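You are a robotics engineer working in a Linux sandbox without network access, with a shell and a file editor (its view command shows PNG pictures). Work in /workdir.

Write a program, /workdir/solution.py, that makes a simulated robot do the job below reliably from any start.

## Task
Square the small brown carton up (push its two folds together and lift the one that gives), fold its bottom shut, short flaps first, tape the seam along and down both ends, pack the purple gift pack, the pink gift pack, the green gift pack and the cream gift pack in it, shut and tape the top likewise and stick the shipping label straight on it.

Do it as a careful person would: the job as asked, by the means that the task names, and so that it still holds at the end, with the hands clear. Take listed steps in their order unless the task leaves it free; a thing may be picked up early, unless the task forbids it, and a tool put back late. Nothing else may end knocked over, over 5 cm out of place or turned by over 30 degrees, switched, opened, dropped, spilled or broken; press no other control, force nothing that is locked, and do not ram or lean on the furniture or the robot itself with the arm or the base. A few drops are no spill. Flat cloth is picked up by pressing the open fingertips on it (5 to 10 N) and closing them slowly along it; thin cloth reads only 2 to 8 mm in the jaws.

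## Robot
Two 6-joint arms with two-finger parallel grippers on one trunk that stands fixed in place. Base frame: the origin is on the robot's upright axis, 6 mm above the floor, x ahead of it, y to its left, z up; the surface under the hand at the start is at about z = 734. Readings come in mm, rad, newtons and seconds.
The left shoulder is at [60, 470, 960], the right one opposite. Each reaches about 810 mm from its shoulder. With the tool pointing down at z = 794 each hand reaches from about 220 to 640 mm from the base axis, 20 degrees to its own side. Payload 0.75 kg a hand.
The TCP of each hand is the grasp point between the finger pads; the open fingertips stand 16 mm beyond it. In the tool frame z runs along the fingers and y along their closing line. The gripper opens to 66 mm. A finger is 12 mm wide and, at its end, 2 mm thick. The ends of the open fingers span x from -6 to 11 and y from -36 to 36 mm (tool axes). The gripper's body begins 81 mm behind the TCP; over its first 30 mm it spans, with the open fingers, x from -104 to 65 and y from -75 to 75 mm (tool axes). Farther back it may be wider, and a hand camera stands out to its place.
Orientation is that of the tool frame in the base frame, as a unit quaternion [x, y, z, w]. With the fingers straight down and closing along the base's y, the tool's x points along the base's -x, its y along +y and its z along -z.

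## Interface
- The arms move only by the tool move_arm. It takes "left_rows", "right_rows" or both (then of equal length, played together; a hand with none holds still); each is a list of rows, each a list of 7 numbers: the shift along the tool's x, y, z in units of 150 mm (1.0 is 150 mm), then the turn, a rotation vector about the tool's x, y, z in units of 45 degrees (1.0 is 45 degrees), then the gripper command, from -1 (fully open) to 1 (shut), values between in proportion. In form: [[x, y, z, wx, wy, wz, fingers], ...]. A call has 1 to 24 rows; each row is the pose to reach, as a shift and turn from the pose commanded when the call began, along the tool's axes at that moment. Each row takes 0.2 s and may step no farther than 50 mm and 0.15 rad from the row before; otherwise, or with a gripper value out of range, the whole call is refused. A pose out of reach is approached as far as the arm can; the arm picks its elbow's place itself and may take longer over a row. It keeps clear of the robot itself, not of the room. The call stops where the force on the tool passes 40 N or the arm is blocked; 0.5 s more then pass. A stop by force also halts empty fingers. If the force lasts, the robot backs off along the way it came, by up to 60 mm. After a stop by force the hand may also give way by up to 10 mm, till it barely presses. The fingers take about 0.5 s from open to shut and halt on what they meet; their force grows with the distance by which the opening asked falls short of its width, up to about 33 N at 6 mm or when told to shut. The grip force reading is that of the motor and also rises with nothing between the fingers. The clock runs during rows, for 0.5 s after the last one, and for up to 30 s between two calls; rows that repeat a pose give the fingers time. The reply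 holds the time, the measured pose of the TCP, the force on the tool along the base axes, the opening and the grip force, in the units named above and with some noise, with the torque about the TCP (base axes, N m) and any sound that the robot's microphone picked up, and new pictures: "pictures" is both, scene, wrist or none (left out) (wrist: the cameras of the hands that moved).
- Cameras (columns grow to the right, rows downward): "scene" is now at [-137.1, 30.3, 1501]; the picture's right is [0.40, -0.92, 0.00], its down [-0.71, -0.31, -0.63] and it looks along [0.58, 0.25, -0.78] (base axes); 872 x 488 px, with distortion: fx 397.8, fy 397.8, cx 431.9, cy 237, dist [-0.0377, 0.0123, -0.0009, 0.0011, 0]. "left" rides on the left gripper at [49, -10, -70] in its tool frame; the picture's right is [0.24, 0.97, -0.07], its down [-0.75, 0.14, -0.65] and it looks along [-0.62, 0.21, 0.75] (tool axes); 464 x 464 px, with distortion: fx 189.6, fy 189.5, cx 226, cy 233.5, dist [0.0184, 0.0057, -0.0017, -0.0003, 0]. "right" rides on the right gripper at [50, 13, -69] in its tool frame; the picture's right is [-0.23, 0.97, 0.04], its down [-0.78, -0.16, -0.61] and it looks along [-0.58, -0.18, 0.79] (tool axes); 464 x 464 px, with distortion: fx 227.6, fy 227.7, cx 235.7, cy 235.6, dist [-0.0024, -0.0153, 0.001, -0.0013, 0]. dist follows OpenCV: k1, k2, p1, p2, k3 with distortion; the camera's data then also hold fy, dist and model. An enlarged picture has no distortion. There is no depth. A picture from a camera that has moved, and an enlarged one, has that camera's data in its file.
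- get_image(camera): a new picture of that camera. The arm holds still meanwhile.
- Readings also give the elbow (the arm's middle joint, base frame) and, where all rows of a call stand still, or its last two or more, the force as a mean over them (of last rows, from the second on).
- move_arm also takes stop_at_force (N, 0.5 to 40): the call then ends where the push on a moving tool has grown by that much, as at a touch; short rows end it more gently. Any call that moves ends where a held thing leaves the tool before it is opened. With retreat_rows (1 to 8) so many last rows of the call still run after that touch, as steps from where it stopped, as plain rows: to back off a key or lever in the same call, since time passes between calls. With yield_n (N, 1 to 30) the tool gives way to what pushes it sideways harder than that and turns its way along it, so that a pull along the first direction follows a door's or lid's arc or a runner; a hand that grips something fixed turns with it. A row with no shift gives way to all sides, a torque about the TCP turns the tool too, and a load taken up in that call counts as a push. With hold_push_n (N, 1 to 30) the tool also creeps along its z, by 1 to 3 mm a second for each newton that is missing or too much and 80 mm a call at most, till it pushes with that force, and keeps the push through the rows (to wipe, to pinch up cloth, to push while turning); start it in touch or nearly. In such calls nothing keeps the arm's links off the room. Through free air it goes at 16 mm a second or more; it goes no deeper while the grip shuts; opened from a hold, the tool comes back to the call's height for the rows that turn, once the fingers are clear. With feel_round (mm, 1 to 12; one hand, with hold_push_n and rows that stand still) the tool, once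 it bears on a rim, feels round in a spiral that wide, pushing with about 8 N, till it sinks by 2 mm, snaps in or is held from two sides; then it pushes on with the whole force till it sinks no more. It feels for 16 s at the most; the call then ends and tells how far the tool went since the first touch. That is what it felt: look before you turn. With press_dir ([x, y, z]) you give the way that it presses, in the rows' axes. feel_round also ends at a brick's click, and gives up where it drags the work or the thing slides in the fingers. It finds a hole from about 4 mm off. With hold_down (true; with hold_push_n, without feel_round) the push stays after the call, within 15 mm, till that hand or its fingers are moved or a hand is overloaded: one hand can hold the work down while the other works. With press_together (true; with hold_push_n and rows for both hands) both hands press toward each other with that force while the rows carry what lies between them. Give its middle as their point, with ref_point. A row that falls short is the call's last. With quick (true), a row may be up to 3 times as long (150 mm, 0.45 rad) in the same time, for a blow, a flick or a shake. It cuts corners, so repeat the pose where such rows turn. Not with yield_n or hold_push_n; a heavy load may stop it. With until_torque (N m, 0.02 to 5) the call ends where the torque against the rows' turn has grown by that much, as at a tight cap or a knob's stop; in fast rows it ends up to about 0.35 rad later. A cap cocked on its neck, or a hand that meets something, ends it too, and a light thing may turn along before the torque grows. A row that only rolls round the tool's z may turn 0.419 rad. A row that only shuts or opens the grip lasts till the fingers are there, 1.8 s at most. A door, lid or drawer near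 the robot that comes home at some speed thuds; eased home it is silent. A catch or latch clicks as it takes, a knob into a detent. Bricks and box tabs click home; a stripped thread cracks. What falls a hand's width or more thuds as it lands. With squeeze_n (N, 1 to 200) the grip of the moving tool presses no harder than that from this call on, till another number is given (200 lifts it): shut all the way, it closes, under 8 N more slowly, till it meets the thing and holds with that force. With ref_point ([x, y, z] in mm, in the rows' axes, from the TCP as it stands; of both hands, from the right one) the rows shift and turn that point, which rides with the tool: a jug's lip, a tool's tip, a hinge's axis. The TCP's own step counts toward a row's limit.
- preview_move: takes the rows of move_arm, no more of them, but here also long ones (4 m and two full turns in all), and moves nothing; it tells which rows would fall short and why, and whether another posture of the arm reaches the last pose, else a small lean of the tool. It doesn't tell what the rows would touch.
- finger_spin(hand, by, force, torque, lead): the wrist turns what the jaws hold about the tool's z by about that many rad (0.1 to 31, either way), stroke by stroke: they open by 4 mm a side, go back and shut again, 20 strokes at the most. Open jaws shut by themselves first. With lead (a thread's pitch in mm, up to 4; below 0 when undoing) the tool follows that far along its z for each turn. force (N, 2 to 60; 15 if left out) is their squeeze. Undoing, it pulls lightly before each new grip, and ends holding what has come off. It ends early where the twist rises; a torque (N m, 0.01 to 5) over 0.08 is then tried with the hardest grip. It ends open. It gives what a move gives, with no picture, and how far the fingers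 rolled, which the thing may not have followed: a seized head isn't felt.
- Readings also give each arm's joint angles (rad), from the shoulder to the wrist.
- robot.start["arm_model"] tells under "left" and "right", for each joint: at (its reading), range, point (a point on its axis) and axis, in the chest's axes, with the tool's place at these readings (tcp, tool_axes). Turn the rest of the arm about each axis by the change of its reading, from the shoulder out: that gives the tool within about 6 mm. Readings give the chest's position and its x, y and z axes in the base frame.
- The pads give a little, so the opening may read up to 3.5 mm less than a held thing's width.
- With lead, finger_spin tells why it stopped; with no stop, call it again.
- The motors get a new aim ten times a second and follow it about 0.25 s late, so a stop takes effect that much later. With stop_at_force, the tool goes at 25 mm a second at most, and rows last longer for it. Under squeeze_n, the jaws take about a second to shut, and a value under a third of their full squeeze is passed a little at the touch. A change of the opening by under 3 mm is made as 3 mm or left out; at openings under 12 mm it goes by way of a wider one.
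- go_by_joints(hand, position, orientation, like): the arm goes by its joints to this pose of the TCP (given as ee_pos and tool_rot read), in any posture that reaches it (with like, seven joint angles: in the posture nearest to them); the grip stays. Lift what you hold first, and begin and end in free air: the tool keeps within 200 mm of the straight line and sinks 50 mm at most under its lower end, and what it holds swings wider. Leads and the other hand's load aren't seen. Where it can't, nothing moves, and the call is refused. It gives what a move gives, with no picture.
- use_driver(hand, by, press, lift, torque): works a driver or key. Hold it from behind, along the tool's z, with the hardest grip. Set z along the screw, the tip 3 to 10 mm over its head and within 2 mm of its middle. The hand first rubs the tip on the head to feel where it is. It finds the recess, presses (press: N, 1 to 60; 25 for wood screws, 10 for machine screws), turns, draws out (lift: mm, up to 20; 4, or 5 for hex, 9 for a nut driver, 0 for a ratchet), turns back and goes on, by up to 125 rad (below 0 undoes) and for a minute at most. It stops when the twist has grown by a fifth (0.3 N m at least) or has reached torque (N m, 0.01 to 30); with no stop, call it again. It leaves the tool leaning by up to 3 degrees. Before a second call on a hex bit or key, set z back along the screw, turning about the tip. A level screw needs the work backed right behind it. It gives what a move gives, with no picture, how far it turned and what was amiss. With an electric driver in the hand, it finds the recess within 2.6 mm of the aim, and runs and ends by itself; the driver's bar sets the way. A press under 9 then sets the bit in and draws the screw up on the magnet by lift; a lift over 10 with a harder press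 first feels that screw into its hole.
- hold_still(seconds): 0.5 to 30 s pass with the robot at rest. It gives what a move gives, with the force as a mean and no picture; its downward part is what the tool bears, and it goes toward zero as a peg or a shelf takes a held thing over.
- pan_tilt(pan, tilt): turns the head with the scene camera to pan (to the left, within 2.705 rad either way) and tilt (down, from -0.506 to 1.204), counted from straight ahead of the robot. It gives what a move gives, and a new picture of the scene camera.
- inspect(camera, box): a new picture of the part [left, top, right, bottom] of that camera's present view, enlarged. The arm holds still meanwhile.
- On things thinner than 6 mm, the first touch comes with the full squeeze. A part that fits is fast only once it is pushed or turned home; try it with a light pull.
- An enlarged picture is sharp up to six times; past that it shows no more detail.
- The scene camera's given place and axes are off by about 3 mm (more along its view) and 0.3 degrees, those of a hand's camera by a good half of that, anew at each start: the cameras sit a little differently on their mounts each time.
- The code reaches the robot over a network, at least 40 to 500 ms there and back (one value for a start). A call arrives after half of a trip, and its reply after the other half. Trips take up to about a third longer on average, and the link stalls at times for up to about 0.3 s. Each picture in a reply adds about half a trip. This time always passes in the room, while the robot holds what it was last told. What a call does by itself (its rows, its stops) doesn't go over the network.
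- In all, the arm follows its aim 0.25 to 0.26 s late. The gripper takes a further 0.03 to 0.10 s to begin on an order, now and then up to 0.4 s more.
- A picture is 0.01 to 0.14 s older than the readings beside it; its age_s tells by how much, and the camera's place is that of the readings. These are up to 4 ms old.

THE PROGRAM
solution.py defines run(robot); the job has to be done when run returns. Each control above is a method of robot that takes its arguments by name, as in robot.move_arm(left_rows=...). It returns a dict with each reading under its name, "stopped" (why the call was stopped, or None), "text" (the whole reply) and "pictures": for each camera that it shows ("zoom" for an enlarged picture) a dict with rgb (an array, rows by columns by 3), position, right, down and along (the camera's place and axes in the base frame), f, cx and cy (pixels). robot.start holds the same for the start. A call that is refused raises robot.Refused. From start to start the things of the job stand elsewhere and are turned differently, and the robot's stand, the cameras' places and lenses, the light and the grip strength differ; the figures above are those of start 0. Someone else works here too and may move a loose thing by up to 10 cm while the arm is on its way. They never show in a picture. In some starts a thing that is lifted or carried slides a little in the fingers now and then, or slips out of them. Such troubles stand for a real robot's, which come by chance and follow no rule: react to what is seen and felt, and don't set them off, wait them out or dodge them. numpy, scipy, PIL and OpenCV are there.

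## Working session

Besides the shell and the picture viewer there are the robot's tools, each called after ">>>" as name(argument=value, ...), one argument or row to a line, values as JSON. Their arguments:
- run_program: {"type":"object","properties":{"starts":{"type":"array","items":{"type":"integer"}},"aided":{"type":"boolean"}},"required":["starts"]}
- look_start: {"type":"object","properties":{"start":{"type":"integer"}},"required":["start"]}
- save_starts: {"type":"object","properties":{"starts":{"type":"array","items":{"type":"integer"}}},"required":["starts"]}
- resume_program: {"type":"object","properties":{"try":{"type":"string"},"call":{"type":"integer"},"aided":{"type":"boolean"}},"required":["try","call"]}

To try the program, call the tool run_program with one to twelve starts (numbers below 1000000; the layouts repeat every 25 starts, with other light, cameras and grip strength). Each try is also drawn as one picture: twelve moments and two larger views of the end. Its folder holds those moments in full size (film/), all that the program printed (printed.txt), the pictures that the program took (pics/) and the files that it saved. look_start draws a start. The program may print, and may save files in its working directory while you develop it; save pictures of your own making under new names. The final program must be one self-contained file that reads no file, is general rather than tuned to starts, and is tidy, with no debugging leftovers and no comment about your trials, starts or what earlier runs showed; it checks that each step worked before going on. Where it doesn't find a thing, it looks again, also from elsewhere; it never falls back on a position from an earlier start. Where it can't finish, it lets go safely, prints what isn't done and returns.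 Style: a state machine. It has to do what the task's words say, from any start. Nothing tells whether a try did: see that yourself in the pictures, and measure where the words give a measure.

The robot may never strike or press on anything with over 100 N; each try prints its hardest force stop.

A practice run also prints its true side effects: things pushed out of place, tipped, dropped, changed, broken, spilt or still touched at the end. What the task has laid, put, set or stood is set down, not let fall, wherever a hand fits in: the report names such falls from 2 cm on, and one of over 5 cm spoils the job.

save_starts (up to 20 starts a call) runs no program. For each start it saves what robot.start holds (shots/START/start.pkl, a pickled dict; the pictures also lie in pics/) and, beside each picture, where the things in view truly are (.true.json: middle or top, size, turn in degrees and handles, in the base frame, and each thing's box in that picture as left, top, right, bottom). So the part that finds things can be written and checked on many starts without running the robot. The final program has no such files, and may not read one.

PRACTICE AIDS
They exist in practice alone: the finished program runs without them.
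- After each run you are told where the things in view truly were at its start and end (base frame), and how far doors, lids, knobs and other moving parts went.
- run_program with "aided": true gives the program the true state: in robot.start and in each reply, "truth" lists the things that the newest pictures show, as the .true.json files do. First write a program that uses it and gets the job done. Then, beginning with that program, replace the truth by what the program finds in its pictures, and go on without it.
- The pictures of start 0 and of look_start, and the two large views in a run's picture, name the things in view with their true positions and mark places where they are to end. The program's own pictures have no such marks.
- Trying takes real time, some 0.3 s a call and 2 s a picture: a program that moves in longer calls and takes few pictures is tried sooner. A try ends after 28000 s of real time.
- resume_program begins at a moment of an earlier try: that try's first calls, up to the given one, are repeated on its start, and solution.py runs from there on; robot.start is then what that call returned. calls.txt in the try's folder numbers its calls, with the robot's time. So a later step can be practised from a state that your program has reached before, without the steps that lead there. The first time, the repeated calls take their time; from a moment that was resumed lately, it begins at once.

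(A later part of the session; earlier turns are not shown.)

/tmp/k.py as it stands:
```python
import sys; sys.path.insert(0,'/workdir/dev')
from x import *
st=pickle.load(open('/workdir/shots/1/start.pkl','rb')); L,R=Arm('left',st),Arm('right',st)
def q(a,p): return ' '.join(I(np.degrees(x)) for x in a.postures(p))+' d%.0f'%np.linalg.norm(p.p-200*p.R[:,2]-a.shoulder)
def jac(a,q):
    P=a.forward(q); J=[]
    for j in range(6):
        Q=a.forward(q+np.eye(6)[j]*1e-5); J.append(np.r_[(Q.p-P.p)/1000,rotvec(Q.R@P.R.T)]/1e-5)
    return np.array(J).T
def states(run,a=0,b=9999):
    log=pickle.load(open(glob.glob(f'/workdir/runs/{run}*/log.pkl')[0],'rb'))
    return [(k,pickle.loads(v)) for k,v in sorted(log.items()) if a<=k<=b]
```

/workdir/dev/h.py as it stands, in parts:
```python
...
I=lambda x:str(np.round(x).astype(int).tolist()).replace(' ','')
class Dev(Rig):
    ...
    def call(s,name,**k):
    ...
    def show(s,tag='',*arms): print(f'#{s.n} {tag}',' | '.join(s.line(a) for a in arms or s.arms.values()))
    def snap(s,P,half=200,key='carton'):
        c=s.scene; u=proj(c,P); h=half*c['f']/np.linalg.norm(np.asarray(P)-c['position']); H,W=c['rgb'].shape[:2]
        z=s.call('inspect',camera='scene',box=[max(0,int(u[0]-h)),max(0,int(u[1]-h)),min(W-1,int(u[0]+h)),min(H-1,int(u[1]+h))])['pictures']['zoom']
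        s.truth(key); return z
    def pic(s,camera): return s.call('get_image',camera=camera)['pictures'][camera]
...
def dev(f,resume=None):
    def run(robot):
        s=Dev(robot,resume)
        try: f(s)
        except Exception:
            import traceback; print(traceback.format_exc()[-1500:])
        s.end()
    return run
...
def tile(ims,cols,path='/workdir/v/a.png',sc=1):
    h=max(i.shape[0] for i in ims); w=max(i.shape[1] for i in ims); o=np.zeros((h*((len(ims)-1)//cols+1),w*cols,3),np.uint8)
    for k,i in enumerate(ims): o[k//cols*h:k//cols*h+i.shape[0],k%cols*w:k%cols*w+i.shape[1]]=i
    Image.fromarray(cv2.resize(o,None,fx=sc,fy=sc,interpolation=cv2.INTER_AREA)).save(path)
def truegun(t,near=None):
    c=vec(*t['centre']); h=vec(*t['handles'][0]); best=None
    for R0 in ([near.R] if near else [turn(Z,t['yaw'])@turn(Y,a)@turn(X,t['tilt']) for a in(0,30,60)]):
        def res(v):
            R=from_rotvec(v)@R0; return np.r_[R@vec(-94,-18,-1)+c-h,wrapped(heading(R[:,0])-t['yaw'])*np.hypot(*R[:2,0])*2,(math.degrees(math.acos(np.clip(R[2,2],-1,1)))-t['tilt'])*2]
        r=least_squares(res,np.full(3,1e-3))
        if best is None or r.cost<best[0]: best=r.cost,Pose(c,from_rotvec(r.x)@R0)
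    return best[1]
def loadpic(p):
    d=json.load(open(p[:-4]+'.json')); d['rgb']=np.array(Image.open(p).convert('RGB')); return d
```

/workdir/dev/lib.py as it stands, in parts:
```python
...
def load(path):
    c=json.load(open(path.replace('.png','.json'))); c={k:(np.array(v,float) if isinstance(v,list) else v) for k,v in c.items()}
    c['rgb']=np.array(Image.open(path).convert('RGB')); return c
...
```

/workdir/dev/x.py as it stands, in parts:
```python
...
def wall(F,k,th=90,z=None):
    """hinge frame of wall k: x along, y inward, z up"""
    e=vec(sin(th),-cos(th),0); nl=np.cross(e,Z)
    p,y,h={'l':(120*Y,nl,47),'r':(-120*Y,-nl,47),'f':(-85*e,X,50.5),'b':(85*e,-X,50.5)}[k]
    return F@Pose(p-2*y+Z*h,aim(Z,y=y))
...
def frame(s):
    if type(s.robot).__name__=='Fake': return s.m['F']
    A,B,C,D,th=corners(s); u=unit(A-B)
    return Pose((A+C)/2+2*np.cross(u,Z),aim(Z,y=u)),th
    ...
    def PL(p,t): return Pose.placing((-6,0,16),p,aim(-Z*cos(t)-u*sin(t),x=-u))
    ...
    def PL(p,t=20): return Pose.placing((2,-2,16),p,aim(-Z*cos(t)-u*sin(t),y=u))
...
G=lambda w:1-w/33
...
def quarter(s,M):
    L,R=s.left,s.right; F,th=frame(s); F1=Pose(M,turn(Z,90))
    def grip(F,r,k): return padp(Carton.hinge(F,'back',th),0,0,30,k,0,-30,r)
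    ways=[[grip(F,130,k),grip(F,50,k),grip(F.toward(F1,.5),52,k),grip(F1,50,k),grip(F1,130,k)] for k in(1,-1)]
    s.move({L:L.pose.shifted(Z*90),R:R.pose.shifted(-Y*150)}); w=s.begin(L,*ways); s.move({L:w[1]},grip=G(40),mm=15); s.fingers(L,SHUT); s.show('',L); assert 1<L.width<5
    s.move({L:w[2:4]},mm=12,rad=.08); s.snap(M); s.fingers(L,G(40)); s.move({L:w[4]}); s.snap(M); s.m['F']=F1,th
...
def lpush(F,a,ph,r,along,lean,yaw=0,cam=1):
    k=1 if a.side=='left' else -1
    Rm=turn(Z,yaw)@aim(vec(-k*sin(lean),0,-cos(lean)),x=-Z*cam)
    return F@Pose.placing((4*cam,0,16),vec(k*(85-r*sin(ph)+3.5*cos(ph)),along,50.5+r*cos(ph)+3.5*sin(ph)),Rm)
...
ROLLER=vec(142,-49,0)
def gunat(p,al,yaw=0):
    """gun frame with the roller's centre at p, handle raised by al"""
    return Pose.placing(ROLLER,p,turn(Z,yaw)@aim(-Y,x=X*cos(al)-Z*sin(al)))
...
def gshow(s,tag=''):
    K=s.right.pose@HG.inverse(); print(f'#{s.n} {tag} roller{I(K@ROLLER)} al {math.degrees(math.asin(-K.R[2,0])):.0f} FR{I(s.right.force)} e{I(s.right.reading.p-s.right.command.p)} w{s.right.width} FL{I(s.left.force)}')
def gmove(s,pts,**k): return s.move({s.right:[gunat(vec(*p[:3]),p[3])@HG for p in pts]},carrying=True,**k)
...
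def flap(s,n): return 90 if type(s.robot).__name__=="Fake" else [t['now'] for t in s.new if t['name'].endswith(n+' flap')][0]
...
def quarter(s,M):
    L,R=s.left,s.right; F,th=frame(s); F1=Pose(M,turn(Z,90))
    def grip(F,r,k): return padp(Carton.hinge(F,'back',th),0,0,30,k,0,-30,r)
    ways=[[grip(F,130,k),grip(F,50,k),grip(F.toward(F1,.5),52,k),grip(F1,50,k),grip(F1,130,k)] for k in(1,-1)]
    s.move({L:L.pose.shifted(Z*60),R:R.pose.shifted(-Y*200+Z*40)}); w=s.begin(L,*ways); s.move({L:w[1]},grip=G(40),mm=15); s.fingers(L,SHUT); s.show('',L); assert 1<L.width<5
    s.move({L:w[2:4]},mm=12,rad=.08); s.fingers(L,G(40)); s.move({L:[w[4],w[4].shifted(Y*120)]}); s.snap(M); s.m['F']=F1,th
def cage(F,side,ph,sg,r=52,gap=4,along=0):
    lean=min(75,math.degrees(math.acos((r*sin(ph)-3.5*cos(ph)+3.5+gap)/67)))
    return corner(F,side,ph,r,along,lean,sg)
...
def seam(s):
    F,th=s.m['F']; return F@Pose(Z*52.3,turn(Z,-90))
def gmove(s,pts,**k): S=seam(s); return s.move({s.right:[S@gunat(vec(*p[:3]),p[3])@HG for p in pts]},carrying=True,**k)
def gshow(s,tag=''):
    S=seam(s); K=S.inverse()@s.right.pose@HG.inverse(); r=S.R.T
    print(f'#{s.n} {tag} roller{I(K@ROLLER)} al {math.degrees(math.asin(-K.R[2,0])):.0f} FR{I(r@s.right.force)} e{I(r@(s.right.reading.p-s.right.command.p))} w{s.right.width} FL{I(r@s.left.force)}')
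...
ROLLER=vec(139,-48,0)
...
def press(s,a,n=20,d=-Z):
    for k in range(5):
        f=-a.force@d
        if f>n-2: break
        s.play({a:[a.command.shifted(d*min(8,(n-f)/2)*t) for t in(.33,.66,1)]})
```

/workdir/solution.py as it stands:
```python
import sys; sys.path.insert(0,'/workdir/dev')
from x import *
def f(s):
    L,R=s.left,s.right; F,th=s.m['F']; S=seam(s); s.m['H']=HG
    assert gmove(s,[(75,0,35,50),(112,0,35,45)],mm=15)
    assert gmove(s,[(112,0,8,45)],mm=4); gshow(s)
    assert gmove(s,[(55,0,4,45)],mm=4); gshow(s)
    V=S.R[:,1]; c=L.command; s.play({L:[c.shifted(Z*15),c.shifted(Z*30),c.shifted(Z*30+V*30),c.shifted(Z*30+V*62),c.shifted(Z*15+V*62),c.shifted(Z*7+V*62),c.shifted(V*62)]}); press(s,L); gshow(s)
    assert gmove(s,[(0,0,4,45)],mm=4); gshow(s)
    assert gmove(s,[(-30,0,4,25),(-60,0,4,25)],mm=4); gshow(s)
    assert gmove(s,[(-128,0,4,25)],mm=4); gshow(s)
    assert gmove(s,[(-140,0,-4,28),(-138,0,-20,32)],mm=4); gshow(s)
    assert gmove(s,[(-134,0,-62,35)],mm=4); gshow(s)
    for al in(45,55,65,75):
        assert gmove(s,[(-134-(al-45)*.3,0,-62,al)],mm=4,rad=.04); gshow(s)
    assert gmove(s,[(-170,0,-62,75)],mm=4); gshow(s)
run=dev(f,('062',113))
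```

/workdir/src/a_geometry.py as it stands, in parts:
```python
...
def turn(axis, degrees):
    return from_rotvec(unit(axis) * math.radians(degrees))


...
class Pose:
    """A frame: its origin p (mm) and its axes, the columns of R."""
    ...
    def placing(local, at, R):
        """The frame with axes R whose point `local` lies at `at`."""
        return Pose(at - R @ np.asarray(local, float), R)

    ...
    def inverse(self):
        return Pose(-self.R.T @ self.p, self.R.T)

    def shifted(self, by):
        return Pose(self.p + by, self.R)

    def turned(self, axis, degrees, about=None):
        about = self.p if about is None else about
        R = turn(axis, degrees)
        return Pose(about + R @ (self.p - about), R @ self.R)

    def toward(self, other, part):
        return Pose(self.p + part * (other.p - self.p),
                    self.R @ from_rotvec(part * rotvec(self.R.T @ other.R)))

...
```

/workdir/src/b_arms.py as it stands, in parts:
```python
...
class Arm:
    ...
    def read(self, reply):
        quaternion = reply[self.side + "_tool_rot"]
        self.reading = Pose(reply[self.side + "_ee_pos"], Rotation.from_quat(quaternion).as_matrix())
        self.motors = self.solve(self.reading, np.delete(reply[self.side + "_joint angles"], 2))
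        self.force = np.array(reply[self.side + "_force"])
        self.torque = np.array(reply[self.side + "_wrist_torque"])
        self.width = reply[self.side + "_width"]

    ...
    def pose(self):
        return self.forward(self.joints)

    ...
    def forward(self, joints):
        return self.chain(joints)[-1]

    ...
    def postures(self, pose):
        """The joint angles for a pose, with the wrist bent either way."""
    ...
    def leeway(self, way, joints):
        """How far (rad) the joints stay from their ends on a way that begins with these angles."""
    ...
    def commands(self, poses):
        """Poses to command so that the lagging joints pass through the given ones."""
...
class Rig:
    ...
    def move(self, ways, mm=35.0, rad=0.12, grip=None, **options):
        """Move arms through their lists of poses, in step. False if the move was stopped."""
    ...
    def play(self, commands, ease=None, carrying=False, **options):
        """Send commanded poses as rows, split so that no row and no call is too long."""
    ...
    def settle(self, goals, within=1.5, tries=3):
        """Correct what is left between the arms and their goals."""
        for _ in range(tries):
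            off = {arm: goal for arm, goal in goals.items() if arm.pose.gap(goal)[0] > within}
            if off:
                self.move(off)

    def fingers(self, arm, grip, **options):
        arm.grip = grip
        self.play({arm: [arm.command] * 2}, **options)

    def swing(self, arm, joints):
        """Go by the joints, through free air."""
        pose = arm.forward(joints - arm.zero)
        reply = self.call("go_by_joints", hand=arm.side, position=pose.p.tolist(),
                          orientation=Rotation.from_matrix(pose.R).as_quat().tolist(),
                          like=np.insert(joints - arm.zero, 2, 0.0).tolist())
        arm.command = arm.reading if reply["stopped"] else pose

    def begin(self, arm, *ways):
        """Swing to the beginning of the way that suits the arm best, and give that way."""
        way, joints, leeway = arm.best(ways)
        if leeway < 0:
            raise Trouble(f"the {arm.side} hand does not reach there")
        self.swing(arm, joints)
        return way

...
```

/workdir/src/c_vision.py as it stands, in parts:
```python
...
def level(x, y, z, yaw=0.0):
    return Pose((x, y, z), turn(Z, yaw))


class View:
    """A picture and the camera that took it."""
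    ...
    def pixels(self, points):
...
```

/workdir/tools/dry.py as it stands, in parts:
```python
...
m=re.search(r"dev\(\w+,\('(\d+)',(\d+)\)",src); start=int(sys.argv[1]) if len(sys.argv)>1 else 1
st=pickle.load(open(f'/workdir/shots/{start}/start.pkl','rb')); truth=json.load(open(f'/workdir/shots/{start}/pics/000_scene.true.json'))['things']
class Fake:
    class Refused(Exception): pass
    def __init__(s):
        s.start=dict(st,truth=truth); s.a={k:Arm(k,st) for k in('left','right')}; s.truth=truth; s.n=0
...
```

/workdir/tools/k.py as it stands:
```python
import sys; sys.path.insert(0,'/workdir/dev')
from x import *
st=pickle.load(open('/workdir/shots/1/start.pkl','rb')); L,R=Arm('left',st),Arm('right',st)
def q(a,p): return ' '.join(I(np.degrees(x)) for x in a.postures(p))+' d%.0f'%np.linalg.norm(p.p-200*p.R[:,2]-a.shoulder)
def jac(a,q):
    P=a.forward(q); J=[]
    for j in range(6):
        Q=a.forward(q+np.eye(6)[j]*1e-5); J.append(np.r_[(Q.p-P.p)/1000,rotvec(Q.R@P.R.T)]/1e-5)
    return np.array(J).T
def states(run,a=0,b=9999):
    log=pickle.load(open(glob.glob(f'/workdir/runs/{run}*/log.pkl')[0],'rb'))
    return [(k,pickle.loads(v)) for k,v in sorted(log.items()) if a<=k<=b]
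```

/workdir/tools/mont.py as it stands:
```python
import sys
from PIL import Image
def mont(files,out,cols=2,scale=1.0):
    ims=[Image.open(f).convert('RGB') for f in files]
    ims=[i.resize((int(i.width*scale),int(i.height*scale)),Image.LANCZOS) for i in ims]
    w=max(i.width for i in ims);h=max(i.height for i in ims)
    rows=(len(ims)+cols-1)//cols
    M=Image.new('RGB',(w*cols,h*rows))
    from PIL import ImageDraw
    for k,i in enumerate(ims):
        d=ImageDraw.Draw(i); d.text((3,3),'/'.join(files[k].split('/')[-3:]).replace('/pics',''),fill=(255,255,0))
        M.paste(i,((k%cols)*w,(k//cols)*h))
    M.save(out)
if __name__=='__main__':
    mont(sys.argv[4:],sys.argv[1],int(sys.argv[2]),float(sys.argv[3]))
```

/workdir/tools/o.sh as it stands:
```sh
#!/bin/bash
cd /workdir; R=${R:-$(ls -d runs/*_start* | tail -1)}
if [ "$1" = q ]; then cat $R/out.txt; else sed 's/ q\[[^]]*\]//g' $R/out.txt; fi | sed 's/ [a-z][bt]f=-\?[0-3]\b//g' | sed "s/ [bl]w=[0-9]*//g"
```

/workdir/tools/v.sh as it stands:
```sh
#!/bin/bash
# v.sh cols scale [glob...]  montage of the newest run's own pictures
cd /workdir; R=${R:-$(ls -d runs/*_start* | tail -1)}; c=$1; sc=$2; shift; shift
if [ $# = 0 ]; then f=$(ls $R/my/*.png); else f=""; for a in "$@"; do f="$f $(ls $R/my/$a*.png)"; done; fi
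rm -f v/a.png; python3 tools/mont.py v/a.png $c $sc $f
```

View /workdir/v/a.png

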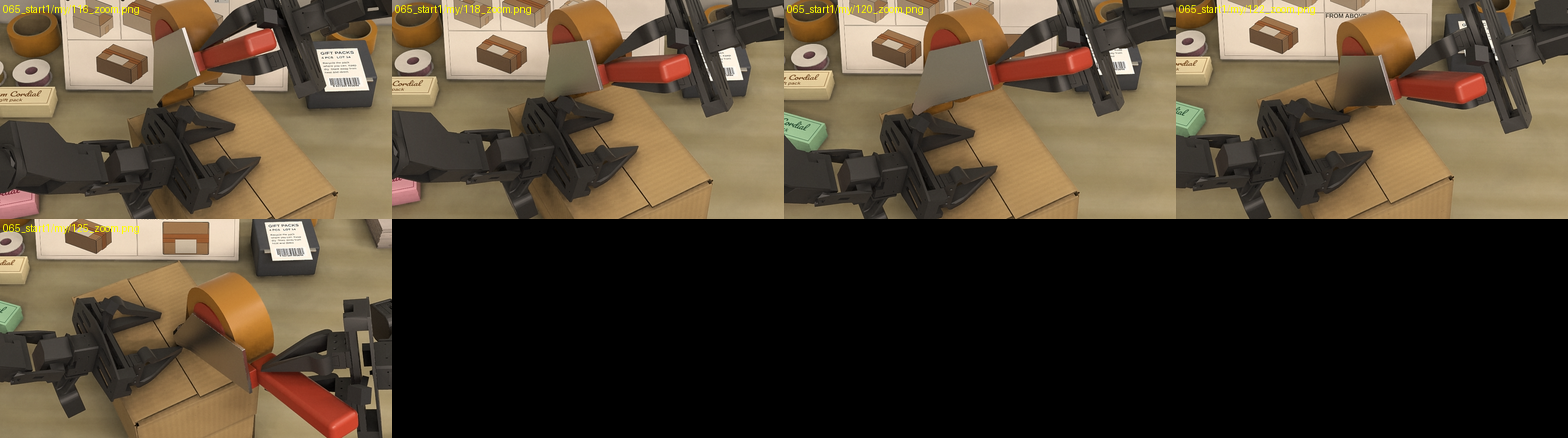

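```bash
cd /workdir && python3 - <<'E'
import sys; sys.path.insert(0,'dev')
from x import *
for p in ['064_start1/my/115','064_start1/my/118','064_start1/my/120']+['062_start1/my/%d'%k for k in(107,109,111,113,119,121)]+['043_start1/my/%d'%k for k in(112,116,118,120)]+['046_start1/my/%d'%k for k in(115,118,122,127,131)]:
    d=json.load(open('runs/'+p+'_zoom.json')); t=d['truth']['red tape gun']; c=d['truth']['small brown carton']
    S=level(*c['centre'],c['yaw'])@Pose((0,87,52.3)); T=S.inverse()@truegun(t)
    print(p,I(T@ROLLER),'al %.0f'%math.degrees(math.atan2(-T.R[2,0],T.R[0,0])),I(np.degrees(T.R[[0,2],2])))
print(t)
def rect(d,K,c,sc=4):
    v=View(d); a,b=np.meshgrid(np.arange(-10,180,1/sc),np.arange(40,-90,-1/sc))
    px=v.pixels(K@np.stack([a,b,a*0+c],-1)).astype(np.float32); im=cv2.remap(d['rgb'],px,None,cv2.INTER_CUBIC)
    im=np.clip(im*1.4,0,255).astype(np.uint8)
    for x in range(0,180,10):
        for y in range(-80,40,10): cv2.circle(im,(int((x+10)*sc),int((40-y)*sc)),3 if x%50==0 and y%50==0 else 1,(0,255,0) if x or y else (0,0,255),-1)
    return im
K=level(396,-294,763,60)
tile([rect(loadpic('runs/002_start0/pics/010_zoom.png'),K,c) for c in(25,-25)],2)
E
```

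```text
064_start1/my/115 [110,18,34] al 43 [2,-5]
064_start1/my/118 [106,4,14] al 43 [-1,-1]
064_start1/my/120 [89,0,33] al 44 [-2,-1]
062_start1/my/107 [165,-6,-54] al 63 [0,1]
062_start1/my/109 [155,4,-48] al 57 [-1,-3]
062_start1/my/111 [131,7,12] al 53 [1,-2]
062_start1/my/113 [88,11,20] al 46 [1,-5]
062_start1/my/119 [-108,-38,14] al 38 [4,-3]
062_start1/my/121 [-83,-48,15] al 20 [9,12]
043_start1/my/112 [150,7,-72] al 62 [0,-3]
043_start1/my/116 [148,6,-15] al 64 [-1,-3]
043_start1/my/118 [132,3,-11] al 45 [-1,-2]
043_start1/my/120 [128,-1,8] al 32 [0,-1]
046_start1/my/115 [183,-16,-57] al 39 [-9,-7]
046_start1/my/118 [184,-17,-55] al 37 [-7,-5]
046_start1/my/122 [133,-8,4] al 8 [5,-6]
046_start1/my/127 [69,13,16] al 4 [11,-4]
046_start1/my/131 [100,24,19] al 65 [7,7]
{'name': 'red tape gun', 'centre': [406.0, 51.0, 1092.0], 'size': [307.0, 125.0, 58.0], 'yaw': -20.0, 'tilt': 83, 'foot_top_z': [924.0, 1260.0], 'handles': [[353.0, 65.0, 1169.0]]}
```

View /workdir/v/a.png

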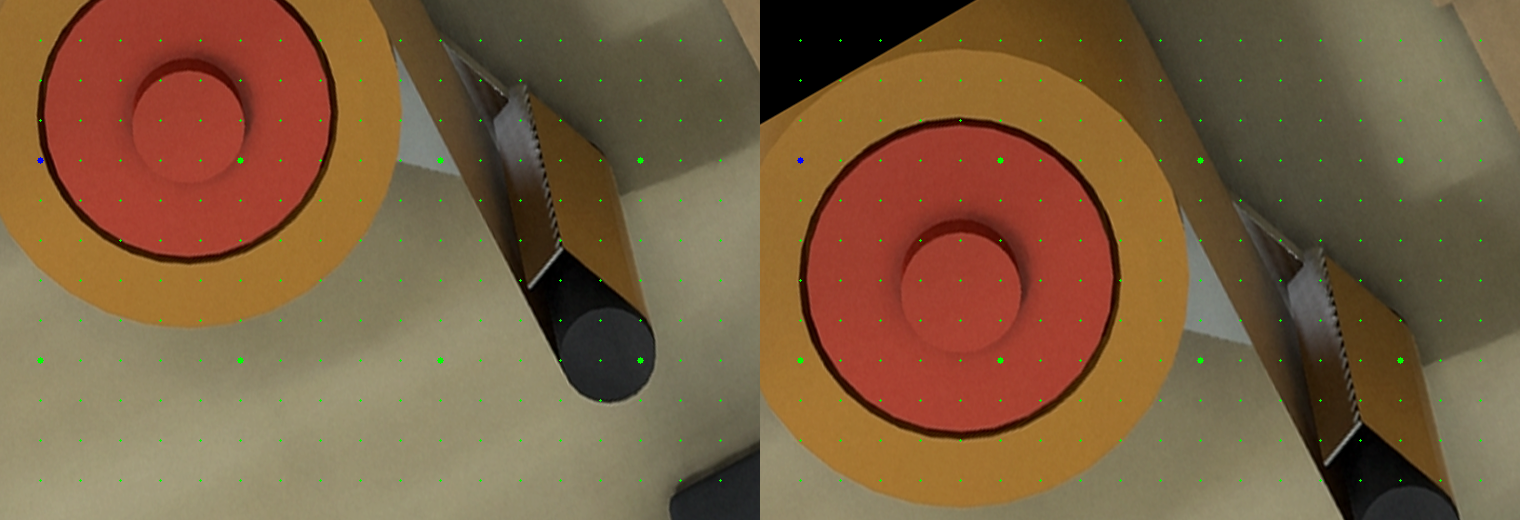

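```bash
cd /workdir && for r in runs/059_*; do echo $r; cut -c1-150 $r/out.txt; done; for r in 055 056 057 058; do echo $r; grep -v TRUTH runs/${r}_start1/out.txt | cut -c1-150 | head -14; done; sed -n 6,20p runs/058_start1/solution.py
```

```text
runs/059_start0
2 -38 -12 32.7 22.0 : 4 3 | 20.3 13 | 
10 -33 -18 32.7 21.7 : 7 7 | 19.6 14 | 
10 -33 -22 33.0 22.4 : 5 4 | 20.3 14 | 
10 -33 -8 24.8 0.0 : 0 0 | 25.1 0 | 
runs/059_start2
2 -38 -12 32.8 21.7 : 0 1 | 20.4 11 | 
10 -33 -18 33.5 21.7 : 13 13 | 20.2 13 | 
10 -33 -22 32.9 21.7 : 13 13 | 20.0 12 | 
10 -33 -8 26.0 0.0 : 0 0 | 26.0 0 | 
runs/059_start3
2 -38 -12 28.0 22.7 : 7 6 | 28.2 6 | 16.6 12 | 
10 -33 -18 27.6 21.8 : 10 11 | 28.1 11 | 
10 -33 -22 26.6 22.5 : 9 9 | 24.5 9 | 
10 -33 -8 21.0 0.0 : 1 1 | 21.1 1 | 
runs/059_start5
2 -38 -12 31.0 22.0 : 4 5 | 30.5 5 | 18.5 11 | 
10 -33 -18 31.3 22.2 : 10 12 | 30.5 12 | 
10 -33 -22 31.3 22.2 : 6 12 | 31.1 12 | 
10 -33 -8 31.3 22.2 : 3 3 | 30.8 3 | 19.2 12 | 
runs/059_start7
Traceback (most recent call last):
  File "/workdir/dev/h.py", line 55, in run
    try: f(s)
         ~^^^
  File "solution.py", line 9, in f
    t=gun(); K=Pose(t['centre'],turn(Z,t['yaw']))
  File "solution.py", line 6, in gun
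    s.call('get_image',camera='scene'); return s.T['red tape gun']
                                               ~~~^^^^^^^^^^^^^^^^
KeyError: 'red tape gun'

055
#99 down roller[566,-54,861] al 63 FR[1,1,-2] e[-1,1,-14] w21.8 FL[-2,2,21]
#101 in roller[554,-63,869] al 60 FR[16,5,-7] e[16,-8,-35] w21.8 FL[-1,1,22]
#103 up roller[540,-57,921] al 62 FR[3,0,-8] e[11,0,-42] w21.8 FL[0,2,22]
#105 over roller[491,-60,941] al 46 FR[13,4,-4] e[16,-3,-23] w23.3 FL[-3,2,21]
056
   gun 39.0 108 [-3,-2,-20] [-91,-18,14]
#99 side roller[566,-54,975] al 63 FR[-9,-5,-7] e[1,-1,-21] w21.8 FL[-2,1,22]
   gun 39.0 108 [-4,0,-19] [-91,-17,14]
#102 down roller[565,-53,861] al 63 FR[1,1,-1] e[0,0,-14] w21.8 FL[-2,2,22]
   gun 40.0 108 [-3,-1,-19] [-91,-18,15]
#105 in roller[555,-62,870] al 60 FR[15,4,-6] e[17,-8,-35] w21.8 FL[-2,2,22]
   gun 34.0 109 [-3,0,-18] [-90,-21,15]
#108 up roller[539,-55,922] al 61 FR[2,-1,-7] e[9,1,-41] w21.8 FL[-1,2,22]
   gun 35.0 107 [-4,-1,-17] [-91,-20,13]
#111 over roller[491,-59,941] al 46 FR[14,4,-4] e[16,-2,-23] w23.3 FL[-4,2,20]
   gun 17.0 100 [-2,3,-13] [-90,-26,10]
057
#6 2 r p[407,-460,764] e[-1,1,0] F[-2,0,5] w21.8 q[2,23,123,0,32,-2]
200 33.0 21.8 1 | 26 33.2 21.8 1 | 20 20.1 21.8 10 | 
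no 25
no 40
no 55
058
#7 8 r p[414,-460,764] e[-4,2,-6] F[2,1,3] w21.8 q[1,22,126,1,24,-3]
#10   !! ['stopped in row 1 (right hand): the held thing left the tool; the commanded pose is now the measured one']
200 25.3 0.0 0 | 22 25.0 0.0 0 | 18 25.1 0.0 0 | 15 25.1 0.0 0 | 12 25.2 0.0 0 | 9 24.8 0.0 0 | 6 25.0 0.0 0 | 
#32   !! ['stopped in row 6 (right hand): the force on the tool passed its limit at 40 N (the readings are from after the stop); the commanded pose is
#39 22 r p[423,-445,766] e[-1,-1,0] F[-1,2,4] w21.8 q[6,20,134,-47,5,55]
200 33.0 21.8 1 | 22 20.2 21.8 11 | 
#53   !! ['stopped in row 7 (right hand): the force on the tool passed its limit at 41 N (the readings are from after the stop); the commanded pose is
#57 35 r p[424,-445,765] e[-3,-2,3] F[-5,0,4] w21.8 q[7,22,142,-161,19,171]
200 32.9 21.8 3 | 22 19.9 21.8 7 | 18 20.3 21.8 7 | 15 16.8 21.8 7 | 12 13.4 21.8 7 | 9 9.7 21.8 7 | 6 6.5 21.8 7 | 
#86   !! ['stopped in row 8 (right hand): the force on the tool passed its limit at 40 N (the readings are from after the stop); the commanded pose is
#90 45 r p[452,-449,764] e[2,-1,6] F[0,0,7] w21.8 q[8,28,141,17,-34,-5]
200 33.1 21.8 3 | 22 20.6 21.8 3 | 18 20.1 21.8 3 | 15 16.1 21.8 3 | 12 13.5 21.8 3 | 9 10.7 21.8 3 | 6 6.7 22.2 3 | 
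#121 -20 r p[463,-451,761] e[-5,1,-1] F[-5,0,8] w21.8 q[1,42,89,3,69,5]
200 33.1 21.8 9 | 
        s.call('get_image',camera='scene'); return s.T['red tape gun']
    s.move({R:Pose((350,-350,1000),R.pose.R)})
    for tilt,a0,sg in((8,-30,1),(22,-22,1),(35,-18,1),(45,-18,1),(-20,-45,1)):
        t=gun(); K=Pose(t['centre'],turn(Z,t['yaw']))
        g=K@Pose.placing((2,0,16),(a0,-20,-16),aim(-Z*cos(tilt)+X*sin(tilt),y=Y*sg))
        try: s.begin(R,[g.shifted(Z*110),g])
        except Trouble: print('no',tilt); continue
        s.move({R:g},grip=G(50),mm=15,squeeze_n=200); s.settle({R:g}); s.fingers(R,SHUT); s.show(str(tilt),R); s.snap(K.p,200,'none')
        R.load=4; s.move({R:g.shifted(Z*35)},mm=8)
        for n in(200,22,18,15,12,9,6):
            s.fingers(R,SHUT,squeeze_n=n); r=s.call('hold_still',seconds=1); t=gun(); print(n,r.get('right_finger_force'),R.width,t['tilt'],end=' | ')
            if t['tilt']>7: break
        print(); s.move({R:g},mm=8); R.load=0; s.fingers(R,G(50),squeeze_n=200); s.move({R:g.shifted(Z*110)})
run=dev(f)
```

```bash
cd /workdir
cat >> dev/x.py <<'E'
ROLLER=vec(142,-49,0)
HG=Pose.placing((2,0,16),(-38,-20,-12),aim(-Z*cos(2)+X*sin(2),y=Y))
HOLD=30
def longs(s,end='bottom'):
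    L,R=s.left,s.right; F,th=frame(s); M=F.p; sides={L:'back',R:'front'}; W={}; V=F.R[:,0]
    for a,k in((L,1),(R,-1)):
        W[a]=s.begin(a,*[[cage(F,sides[a],-10,sg).shifted(V*k*50+Z*15)]+[cage(F,sides[a],p,sg) for p in(-10,0,15,30,45,60,75,90,96)] for sg in(1,-1)])
    s.move({a:W[a][1] for a in W},mm=15,grip=OPEN)
    assert s.move({a:W[a][2:] for a in W},mm=5); press(s,R,14); s.show(); s.snap(M); assert flap(s,'front '+end)>85 and flap(s,'back '+end)>78
    F,th=frame(s); PL=lambda ph,r=66,lean=None:lpush(F,L,ph,r,HOLD,lean or 55,0,-1)
    s.move({L:[W[L][5],W[L][5].shifted(V*90+Z*60)]},mm=20)
    s.begin(L,[PL(30).shifted(V*50+Z*30),PL(30),PL(90)]); s.move({L:PL(38,70)},mm=15,grip=SHUT)
    s.move({L:[PL(60,70),PL(78,70),PL(84,80,60),PL(86,100,65),PL(93,100,65)]},mm=6); press(s,L); s.show()
    s.move({R:R.pose.shifted(Z*80-V*120)}); s.snap(M); assert flap(s,'front '+end)>85; s.m['F']=frame(s)
def takegun(s):
    R=s.right; s.call('get_image',camera='scene'); t=s.T['red tape gun']; K=Pose(t['centre'],turn(Z,t['yaw'])); s.m['gun']=K; g=K@HG; S=seam(s); s.m['H']=HG
    up=S@gunat(vec(60,-160,20),50)@HG
    w=s.begin(R,[g.shifted(Z*110),g,g.shifted(Z*60),g.shifted(Z*200).toward(up,.5),up,S@gunat(vec(150,0,-55),80)@HG,S@gunat(vec(-130,0,10),30)@HG,S@gunat(vec(-150,0,-55),90)@HG])
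    s.move({R:g},grip=G(50),mm=15); s.settle({R:g}); s.fingers(R,SHUT); s.show('',R)
    R.load=4; assert s.move({R:w[2:5]},mm=20,rad=.1,carrying=True); s.show('',R); gshow(s)
E
cat > solution.py <<'E'
import sys; sys.path.insert(0,'/workdir/dev')
from x import *
def f(s):
    s.call('pan_tilt',pan=-.1,tilt=.8)
    quarter(s,vec(395,-25,872),-25); longs(s); takegun(s)
run=dev(f,('054',65))
E
V=1 python3 tools/dry.py | cut -c1-200; cat > /tmp/k1.py <<'E'
exec(open('/workdir/tools/k.py').read())
for yaw,c,z in((-25,(395,-25),924),(-25,(395,-25),840)):
    S=level(*c,z,yaw)
    for p in((60,-160,20,50),(160,0,-58,80),(135,0,0,80),(123,0,12,45),(0,0,12,35),(-123,0,12,30),(-135,0,-58,40),(-150,0,-58,80),(-190,0,40,60)):
        g=S@gunat(vec(*p[:3]),p[3])@HG; print(p,I(g.p),q(R,g),'r%.0f'%np.linalg.norm((g.p-R.shoulder)[:2]))
E
python3 /tmp/k1.py
```

```text
Traceback (most recent call last):
  File "/workdir/dev/h.py", line 55, in run
    try: f(s)
         ~^^^
  File "solution.py", line 5, in f
    quarter(s,vec(395,-25,872),-25); longs(s); takegun(s)
                                               ~~~~~~~^^^
  File "/workdir/dev/x.py", line 521, in takegun
    w=s.begin(R,[g.shifted(Z*110),g,g.shifted(Z*60),g.shifted(Z*200).toward(up,.5),up,S@gunat(vec(150,0,-55),80)@HG,S@gunat(vec(-130,0,10),30)@HG,S@gunat(vec(-150,0,-55),90)@HG])
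  File "/workdir/src/b_arms.py", line 215, in begin
    raise Trouble(f"the {arm.side} hand does not reach there")
h.Trouble: the right hand does not reach there


#70  l p[466,50,996] e[0,0,0] F[0,0,0] w3 q[38,33,59,25,69,-57]
#83  l p[426,37,919] e[0,0,0] F[0,0,0] w66.0 q[41,40,60,27,73,9] | r p[366,-87,885] e[0,0,0] F[0,0,0] w66.0 q[48,18,105,15,31,61]
#93  l p[367,-16,890] e[0,0,0] F[0,0,0] w3 q[40,43,80,76,64,64] | r p[366,-87,885] e[0,0,0] F[0,0,0] w66.0 q[48,18,105,15,31,61]
Traceback (most recent call last):
  File "/workdir/dev/h.py", line 55, in run
    try: f(s)
         ~^^^
  File "solution.py", line 5, in f
    quarter(s,vec(395,-25,872),-25); longs(s); takegun(s)
                                               ~~~~~~~^^^
  File "/workdir/dev/x.py", line 521, in takegun
    w=s.begin(R,[g.shifted(Z*110),g,g.shifted(Z*60),g.shifted(Z*200).toward(up,.5),up,S@gunat(vec(150,0,-55),80)@HG,S@gunat(vec(-130,0,10),30)@HG,S@gunat(vec(-150,0,-55),90)@HG])
  File "/workdir/src/b_arms.py", line 215, in begin
    raise Trouble(f"the {arm.side} hand does not reach there")
h.Trouble: the right hand does not reach there


(60, -160, 20, 50) [296,-160,1099] [42,-22,144,140,36,-7] [42,-22,144,-40,-36,173] d245 r390
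(160, 0, -58, 80) [536,-95,1047] [26,25,96,121,46,37] [26,25,96,-59,-46,-143] d446 r606
(135, 0, 0, 80) [513,-85,1105] [29,17,96,116,40,46] [29,17,96,-64,-40,-134] d447 r595
(123, 0, 12, 45) [409,-36,1083] [44,10,112,145,35,-16] [44,10,112,-35,-35,164] d386 r557
(0, 0, 12, 35) [276,26,1062] [68,8,119,-172,36,-62] [68,8,119,8,-36,118] d358 r541
(-123, 0, 12, 30) [155,83,1050] [89,15,112,-140,43,-91] [89,15,112,40,-43,89] d386 r561
(-135, 0, -58, 40) [164,78,1003] [88,20,115,-147,49,-72] [88,20,115,33,-49,108] d373 r558
(-150, 0, -58, 80) [255,36,1047] [71,10,119,-169,38,-18] [71,10,119,11,-38,162] d356 r542
(-190, 0, 40, 60) [163,79,1133] [88,6,106,-128,31,-77] [88,6,106,52,-31,103] d411 r558
(60, -160, 20, 50) [296,-160,1015] [42,-7,151,153,56,-25] [42,-7,151,-27,-56,155] d206 r390
(160, 0, -58, 80) [536,-95,963] [26,34,99,130,53,24] [26,34,99,-50,-53,-156] d436 r606
(135, 0, 0, 80) [513,-85,1021] [29,25,102,128,48,29] [29,25,102,-52,-48,-151] d426 r595
(123, 0, 12, 45) [409,-36,999] [44,20,117,154,48,-27] [44,20,117,-26,-48,153] d367 r557
(0, 0, 12, 35) [276,26,978] [68,20,122,-174,52,-59] [68,20,122,6,-52,121] d342 r541
(-123, 0, 12, 30) [155,83,966] [89,26,115,-148,55,-80] [89,26,115,32,-55,100] d374 r561
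(-135, 0, -58, 40) [164,78,919] [88,33,116,-152,60,-64] [88,33,116,28,-60,116] d371 r558
(-150, 0, -58, 80) [255,36,963] [71,22,122,-172,53,-15] [71,22,122,8,-53,165] d343 r542
(-190, 0, 40, 60) [163,79,1049] [88,14,113,-143,42,-59] [88,14,113,37,-42,121] d381 r558
```

```bash
cd /workdir
cat >> dev/x.py <<'E'
HG=Pose.placing((2,0,16),(-38,-20,-12),aim(-Z*cos(2)+X*sin(2),y=-Y))
def steer(s,a,*qs,step=.09,**k):
    way=[]; q=a.joints
    for q1 in qs:
        n=math.ceil(np.abs(q1-q).max()/step); way+=[a.forward(q+(q1-q)*(i+1)/n) for i in range(n)]; q=q1
    return s.play({a:a.commands(way)},**k)
QUP=np.radians([10,-10,130,0,-30,-10])
def takegun(s):
    R=s.right; s.call('get_image',camera='scene'); t=s.T['red tape gun']; K=Pose(t['centre'],turn(Z,t['yaw'])); s.m['gun']=K; S=seam(s); s.m['H']=HG
    for d in (0,4,-4,8,-8,12,-12):
        g=(K@HG).turned(Z,d); q=R.postures(g.shifted(Z*110))[0]
        if R.leeway([g.shifted(Z*110),g],q)>.02: break
    print('turn',d); s.swing(R,q); s.move({R:g},grip=G(50),mm=15); s.settle({R:g}); s.fingers(R,SHUT); s.show('',R); s.m['g']=g; s.m['q']=q
    R.load=4; assert s.move({R:g.shifted(Z*40)},mm=10,carrying=True); assert steer(s,R,QUP,carrying=True); s.show('',R); gshow(s)
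    assert s.move({R:S@gunat(vec(140,-110,20),80)@HG},mm=20,rad=.08,carrying=True); s.show('',R); gshow(s); s.pic('right')
E
V=1 python3 tools/dry.py | cut -c1-200
```

```text
dry ok
#70  l p[466,50,996] e[0,0,0] F[0,0,0] w3 q[38,33,59,25,69,-57]
#83  l p[426,37,919] e[0,0,0] F[0,0,0] w66.0 q[41,40,60,27,73,9] | r p[366,-87,885] e[0,0,0] F[0,0,0] w66.0 q[48,18,105,15,31,61]
#93  l p[367,-16,890] e[0,0,0] F[0,0,0] w3 q[40,43,80,76,64,64] | r p[366,-87,885] e[0,0,0] F[0,0,0] w66.0 q[48,18,105,15,31,61]
turn 8
#99  r p[405,-461,768] e[0,0,0] F[0,0,0] w3 q[1,22,124,1,32,169]
#102  r p[512,-389,1141] e[0,0,0] F[0,0,0] w3 q[10,-12,130,0,-31,-10]
#102  roller[281,-270,33] al 79 FR[0,0,0] e[0,0,0] w3 FL[0,0,0] TRUE[366,-329,-160] al 0 c[0,57] box[-111,76,0]
#104  r p[469,-183,1141] e[0,0,0] F[0,0,0] w3 q[18,1,111,-71,-51,50]
#104  roller[139,-104,32] al 79 FR[0,0,0] e[0,0,0] w3 FL[0,0,0] TRUE[366,-329,-160] al 0 c[0,57] box[-111,76,0]
```

>>> resume_program(
  try="054_start1",
  call=65,
  aided=true,
)

```text
start 1: the program ran to its end; ended at 179 s after 43 calls; force stops 0; side effects: order carton front bottom is still touched; order gun is still touched; order carton back bottom is still touched; picture: runs/066_start1/film.png
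truly, at the start (base frame, mm): small brown carton middle [378.0, 60.0, 737.0], turned -99.0 degrees; purple gift pack middle [364.0, 347.0, 752.0], turned -127.0 degrees; small brown carton inside top [334.0, 67.0, 824.0], turned -99.0 degrees; pink gift pack middle [479.0, 327.0, 752.0], turned -82.0 degrees; green gift pack middle [597.0, 325.0, 752.0], turned -115.0 degrees; cream gift pack middle [710.0, 328.0, 752.0], turned -96.0 degrees; shipping label middle [672.0, -265.0, 811.0], turned -93.0 degrees; small brown carton back wall middle [352.0, -108.0, 747.0], turned to 178.0 degrees (shut 90.0, open 0.0); small brown carton back bottom flap middle [260.0, -94.0, 747.0], turned to 0.0 degrees (shut 90.0, open 0.0); small brown carton back top flap middle [445.0, -122.0, 747.0], turned to 0.0 degrees (shut 90.0, open 0.0); small brown carton left wall middle [383.0, 95.0, 744.0], turned to 2.0 degrees (shut 90.0, open 0.0); small brown carton front bottom flap middle [285.0, 74.0, 737.0], turned to 0.0 degrees (shut 90.0, open 0.0); small brown carton front top flap middle [471.0, 46.0, 737.0], turned to 0.0 degrees (shut 90.0, open 0.0); small brown carton left bottom flap middle [294.0, 108.0, 744.0], turned to 0.0 degrees (shut 90.0, open 0.0); small brown carton left top flap middle [472.0, 81.0, 744.0], turned to 0.0 degrees (shut 90.0, open 0.0); red tape gun middle [443.0, -438.0, 765.0], turned 4.0 degrees
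truly, at the end (base frame, mm): small brown carton middle [353.0, -101.0, 872.0], turned -25.0 degrees; purple gift pack middle [364.0, 347.0, 752.0], turned -127.0 degrees; small brown carton inside top [390.0, -23.0, 917.0], turned -25.0 degrees; pink gift pack middle [479.0, 327.0, 752.0], turned -82.0 degrees; green gift pack middle [597.0, 325.0, 752.0], turned -115.0 degrees; shipping label middle [672.0, -265.0, 811.0], turned -93.0 degrees; small brown carton front bottom flap middle [372.0, -62.0, 922.0], turned to 90.3 degrees (shut 90.0, open 0.0); small brown carton left bottom flap middle [322.0, 9.0, 919.0], turned to 90.0 degrees (shut 90.0, open 0.0); small brown carton back bottom flap middle [415.0, 14.0, 923.0], turned to 89.5 degrees (shut 90.0, open 0.0); red tape gun middle [490.0, -189.0, 1092.0], turned -22.0 degrees; small brown carton left wall middle [283.0, 29.0, 872.0], turned to 87.7 degrees (shut 90.0, open 0.0); small brown carton right bottom flap middle [465.0, -56.0, 919.0], turned to 90.2 degrees (shut 90.0, open 0.0); small brown carton back wall middle [434.0, 53.0, 872.0], turned to 92.3 degrees (shut 90.0, open 0.0); small brown carton right wall middle [503.0, -76.0, 872.0], turned to 87.7 degrees (shut 90.0, open 0.0); small brown carton left top flap middle [283.0, 29.0, 782.0], turned to -0.0 degrees (shut 90.0, open 0.0); small brown carton front top flap middle [354.0, -100.0, 778.0], turned to 1.9 degrees (shut 90.0, open 0.0)
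truly, parts that move: small brown carton back wall turns from 90 (shut) to 0 (open) degrees: 178 at the start, 92.2 to 178 on the way, 92.3 at the end; small brown carton back bottom flap turns from 90 (shut) to 0 (open) degrees: 0 at the start, -0.5 to 90.3 on the way, 89.5 at the end; small brown carton back top flap turns from 90 (shut) to 0 (open) degrees: 0 at the start, -1 to 2.1 on the way, -1 at the end; small brown carton left wall turns from 90 (shut) to 0 (open) degrees: 2 at the start, 2 to 87.8 on the way, 87.7 at the end; small brown carton front bottom flap turns from 90 (shut) to 0 (open) degrees: 0 at the start, 0 to 90.3 on the way, 90.3 at the end; small brown carton front top flap turns from 90 (shut) to 0 (open) degrees: 0 at the start, -1.9 to 1.9 on the way, 1.9 at the end; small brown carton left bottom flap turns from 90 (shut) to 0 (open) degrees: 0 at the start, 0 to 96.9 on the way, 90 at the end; small brown carton left top flap turns from 90 (shut) to 0 (open) degrees: 0 at the start, 0 to 0 on the way, -0 at the end
```

```bash
cd /workdir && tools/o.sh q | cut -c1-190; tools/v.sh 3 0.55 *zoom *right
```

```text
#70  l p[464,42,982] e[1,0,-24] F[5,-4,0] w2.6 q[39,35,58,25,69,-56]
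#74 TRUTH [ [351,-102,872] yaw -25.0 tilt 90] lbf=93 rbf=93 rw=88
#82  l p[429,41,921] e[7,3,2] F[4,3,8] w65.9 q[41,40,61,27,73,10] | r p[366,-88,922] e[4,-1,10] F[-1,-4,12] w65.9 q[48,14,103,13,36,65]
#83 TRUTH [ [355,-97,872] yaw -25.0 tilt 90] bbf=90 fbf=90 lbf=90 rbf=90 rw=88
#92  l p[370,-13,930] e[3,-3,22] F[-2,4,17] w0.0 q[39,39,81,76,66,65] | r p[367,-87,922] e[4,0,10] F[0,-3,11] w65.9 q[48,14,103,13,35,65]
#94 TRUTH [ [353,-101,872] yaw -25.0 tilt 90] bbf=90 fbf=90 lbf=90 rbf=90 rw=88
turn 8
#101  r p[403,-461,767] e[-9,-1,-14] F[2,0,1] w21.8 q[1,22,124,0,33,170]
#104  r p[520,-389,1117] e[8,0,-24] F[7,0,-5] w21.8 q[10,-10,130,0,-30,-9]
#104  roller[279,-271,9] al 83 FR[6,4,-5] e[7,4,-24] w21.8 FL[-2,2,18] TRUE[280,-265,8] al 82 c[-45,-3] box[-3,0,0]
#106  r p[466,-186,1129] e[-1,-4,-12] F[-6,-1,-4] w21.8 q[18,1,113,-72,-50,51]
#106  roller[137,-113,20] al 80 FR[-4,-4,-4] e[1,-4,-12] w21.8 FL[-2,2,18] TRUE[131,-110,20] al 81 c[3,0] box[-3,0,0]
```

View /workdir/v/a.png

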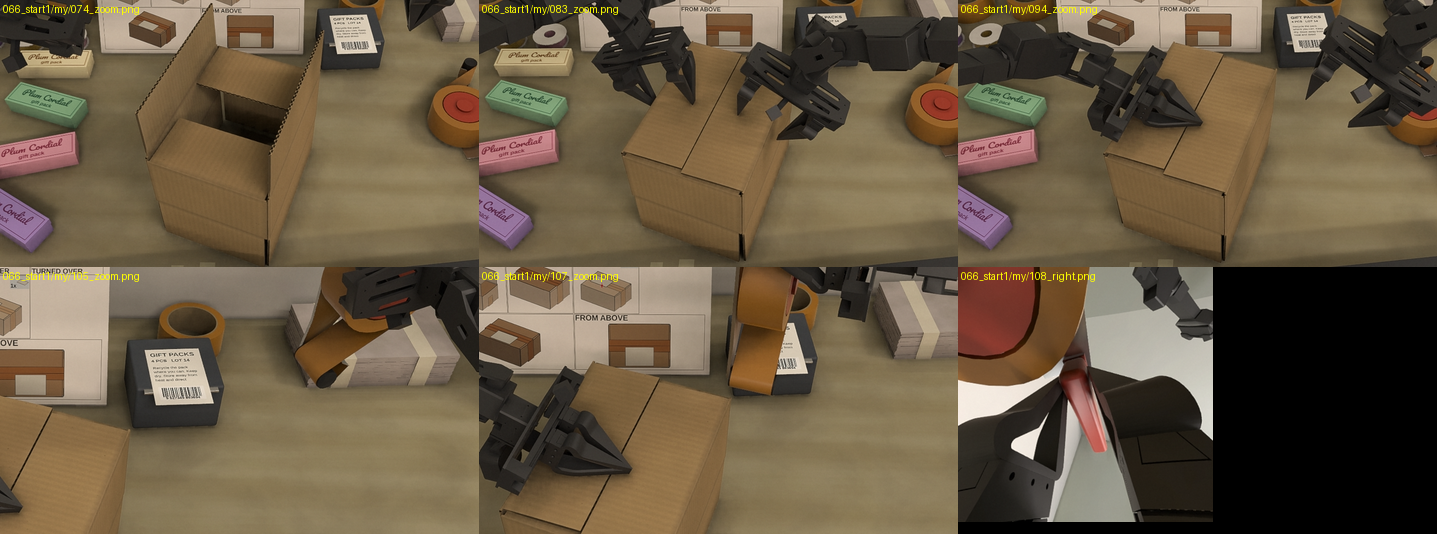

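```bash
cd /workdir && cat > solution.py <<'E'
import sys; sys.path.insert(0,'/workdir/dev')
from x import *
def f(s):
    L,R=s.left,s.right; F,th=s.m['F']; S=seam(s)
    assert gmove(s,[(165,-60,0,80),(162,0,-30,80),(160,0,-56,80)],mm=12); gshow(s)
    assert gmove(s,[(120,0,-56,80)],mm=4); gshow(s)
    assert gmove(s,[(120,0,-5,80)],mm=4); gshow(s)
    assert gmove(s,[(116,0,10,76),(108,0,8,60),(100,0,2,45)],mm=4,rad=.04); gshow(s)
    assert gmove(s,[(45,0,0,45)],mm=4); gshow(s)
    assert 'heard: rip' in open('full.txt').read() or type(s.robot).__name__=='Fake'
    PL=lambda r,h:lpush(F,L,90,r,0,65,0,-1).shifted(Z*h)
    s.move({L:[L.pose.shifted(Z*15),PL(36,15),PL(36,-3)]},mm=8); press(s,L); gshow(s)
    assert gmove(s,[(0,0,0,35),(-60,0,0,30)],mm=5); gshow(s)
    assert gmove(s,[(-135,0,0,30)],mm=5); gshow(s)
    assert gmove(s,[(-143,0,-8,32),(-136,0,-25,35)],mm=4); gshow(s)
    assert gmove(s,[(-130,0,-66,38)],mm=4); gshow(s)
    for al in(50,62,74):
        assert gmove(s,[(-132-(al-45)*.3,0,-62,al)],mm=4,rad=.04); gshow(s)
    assert gmove(s,[(-175,0,-62,75)],mm=4); gshow(s)
run=dev(f,('066',108))
E
python3 tools/dry.py
```

```text
dry ok
```

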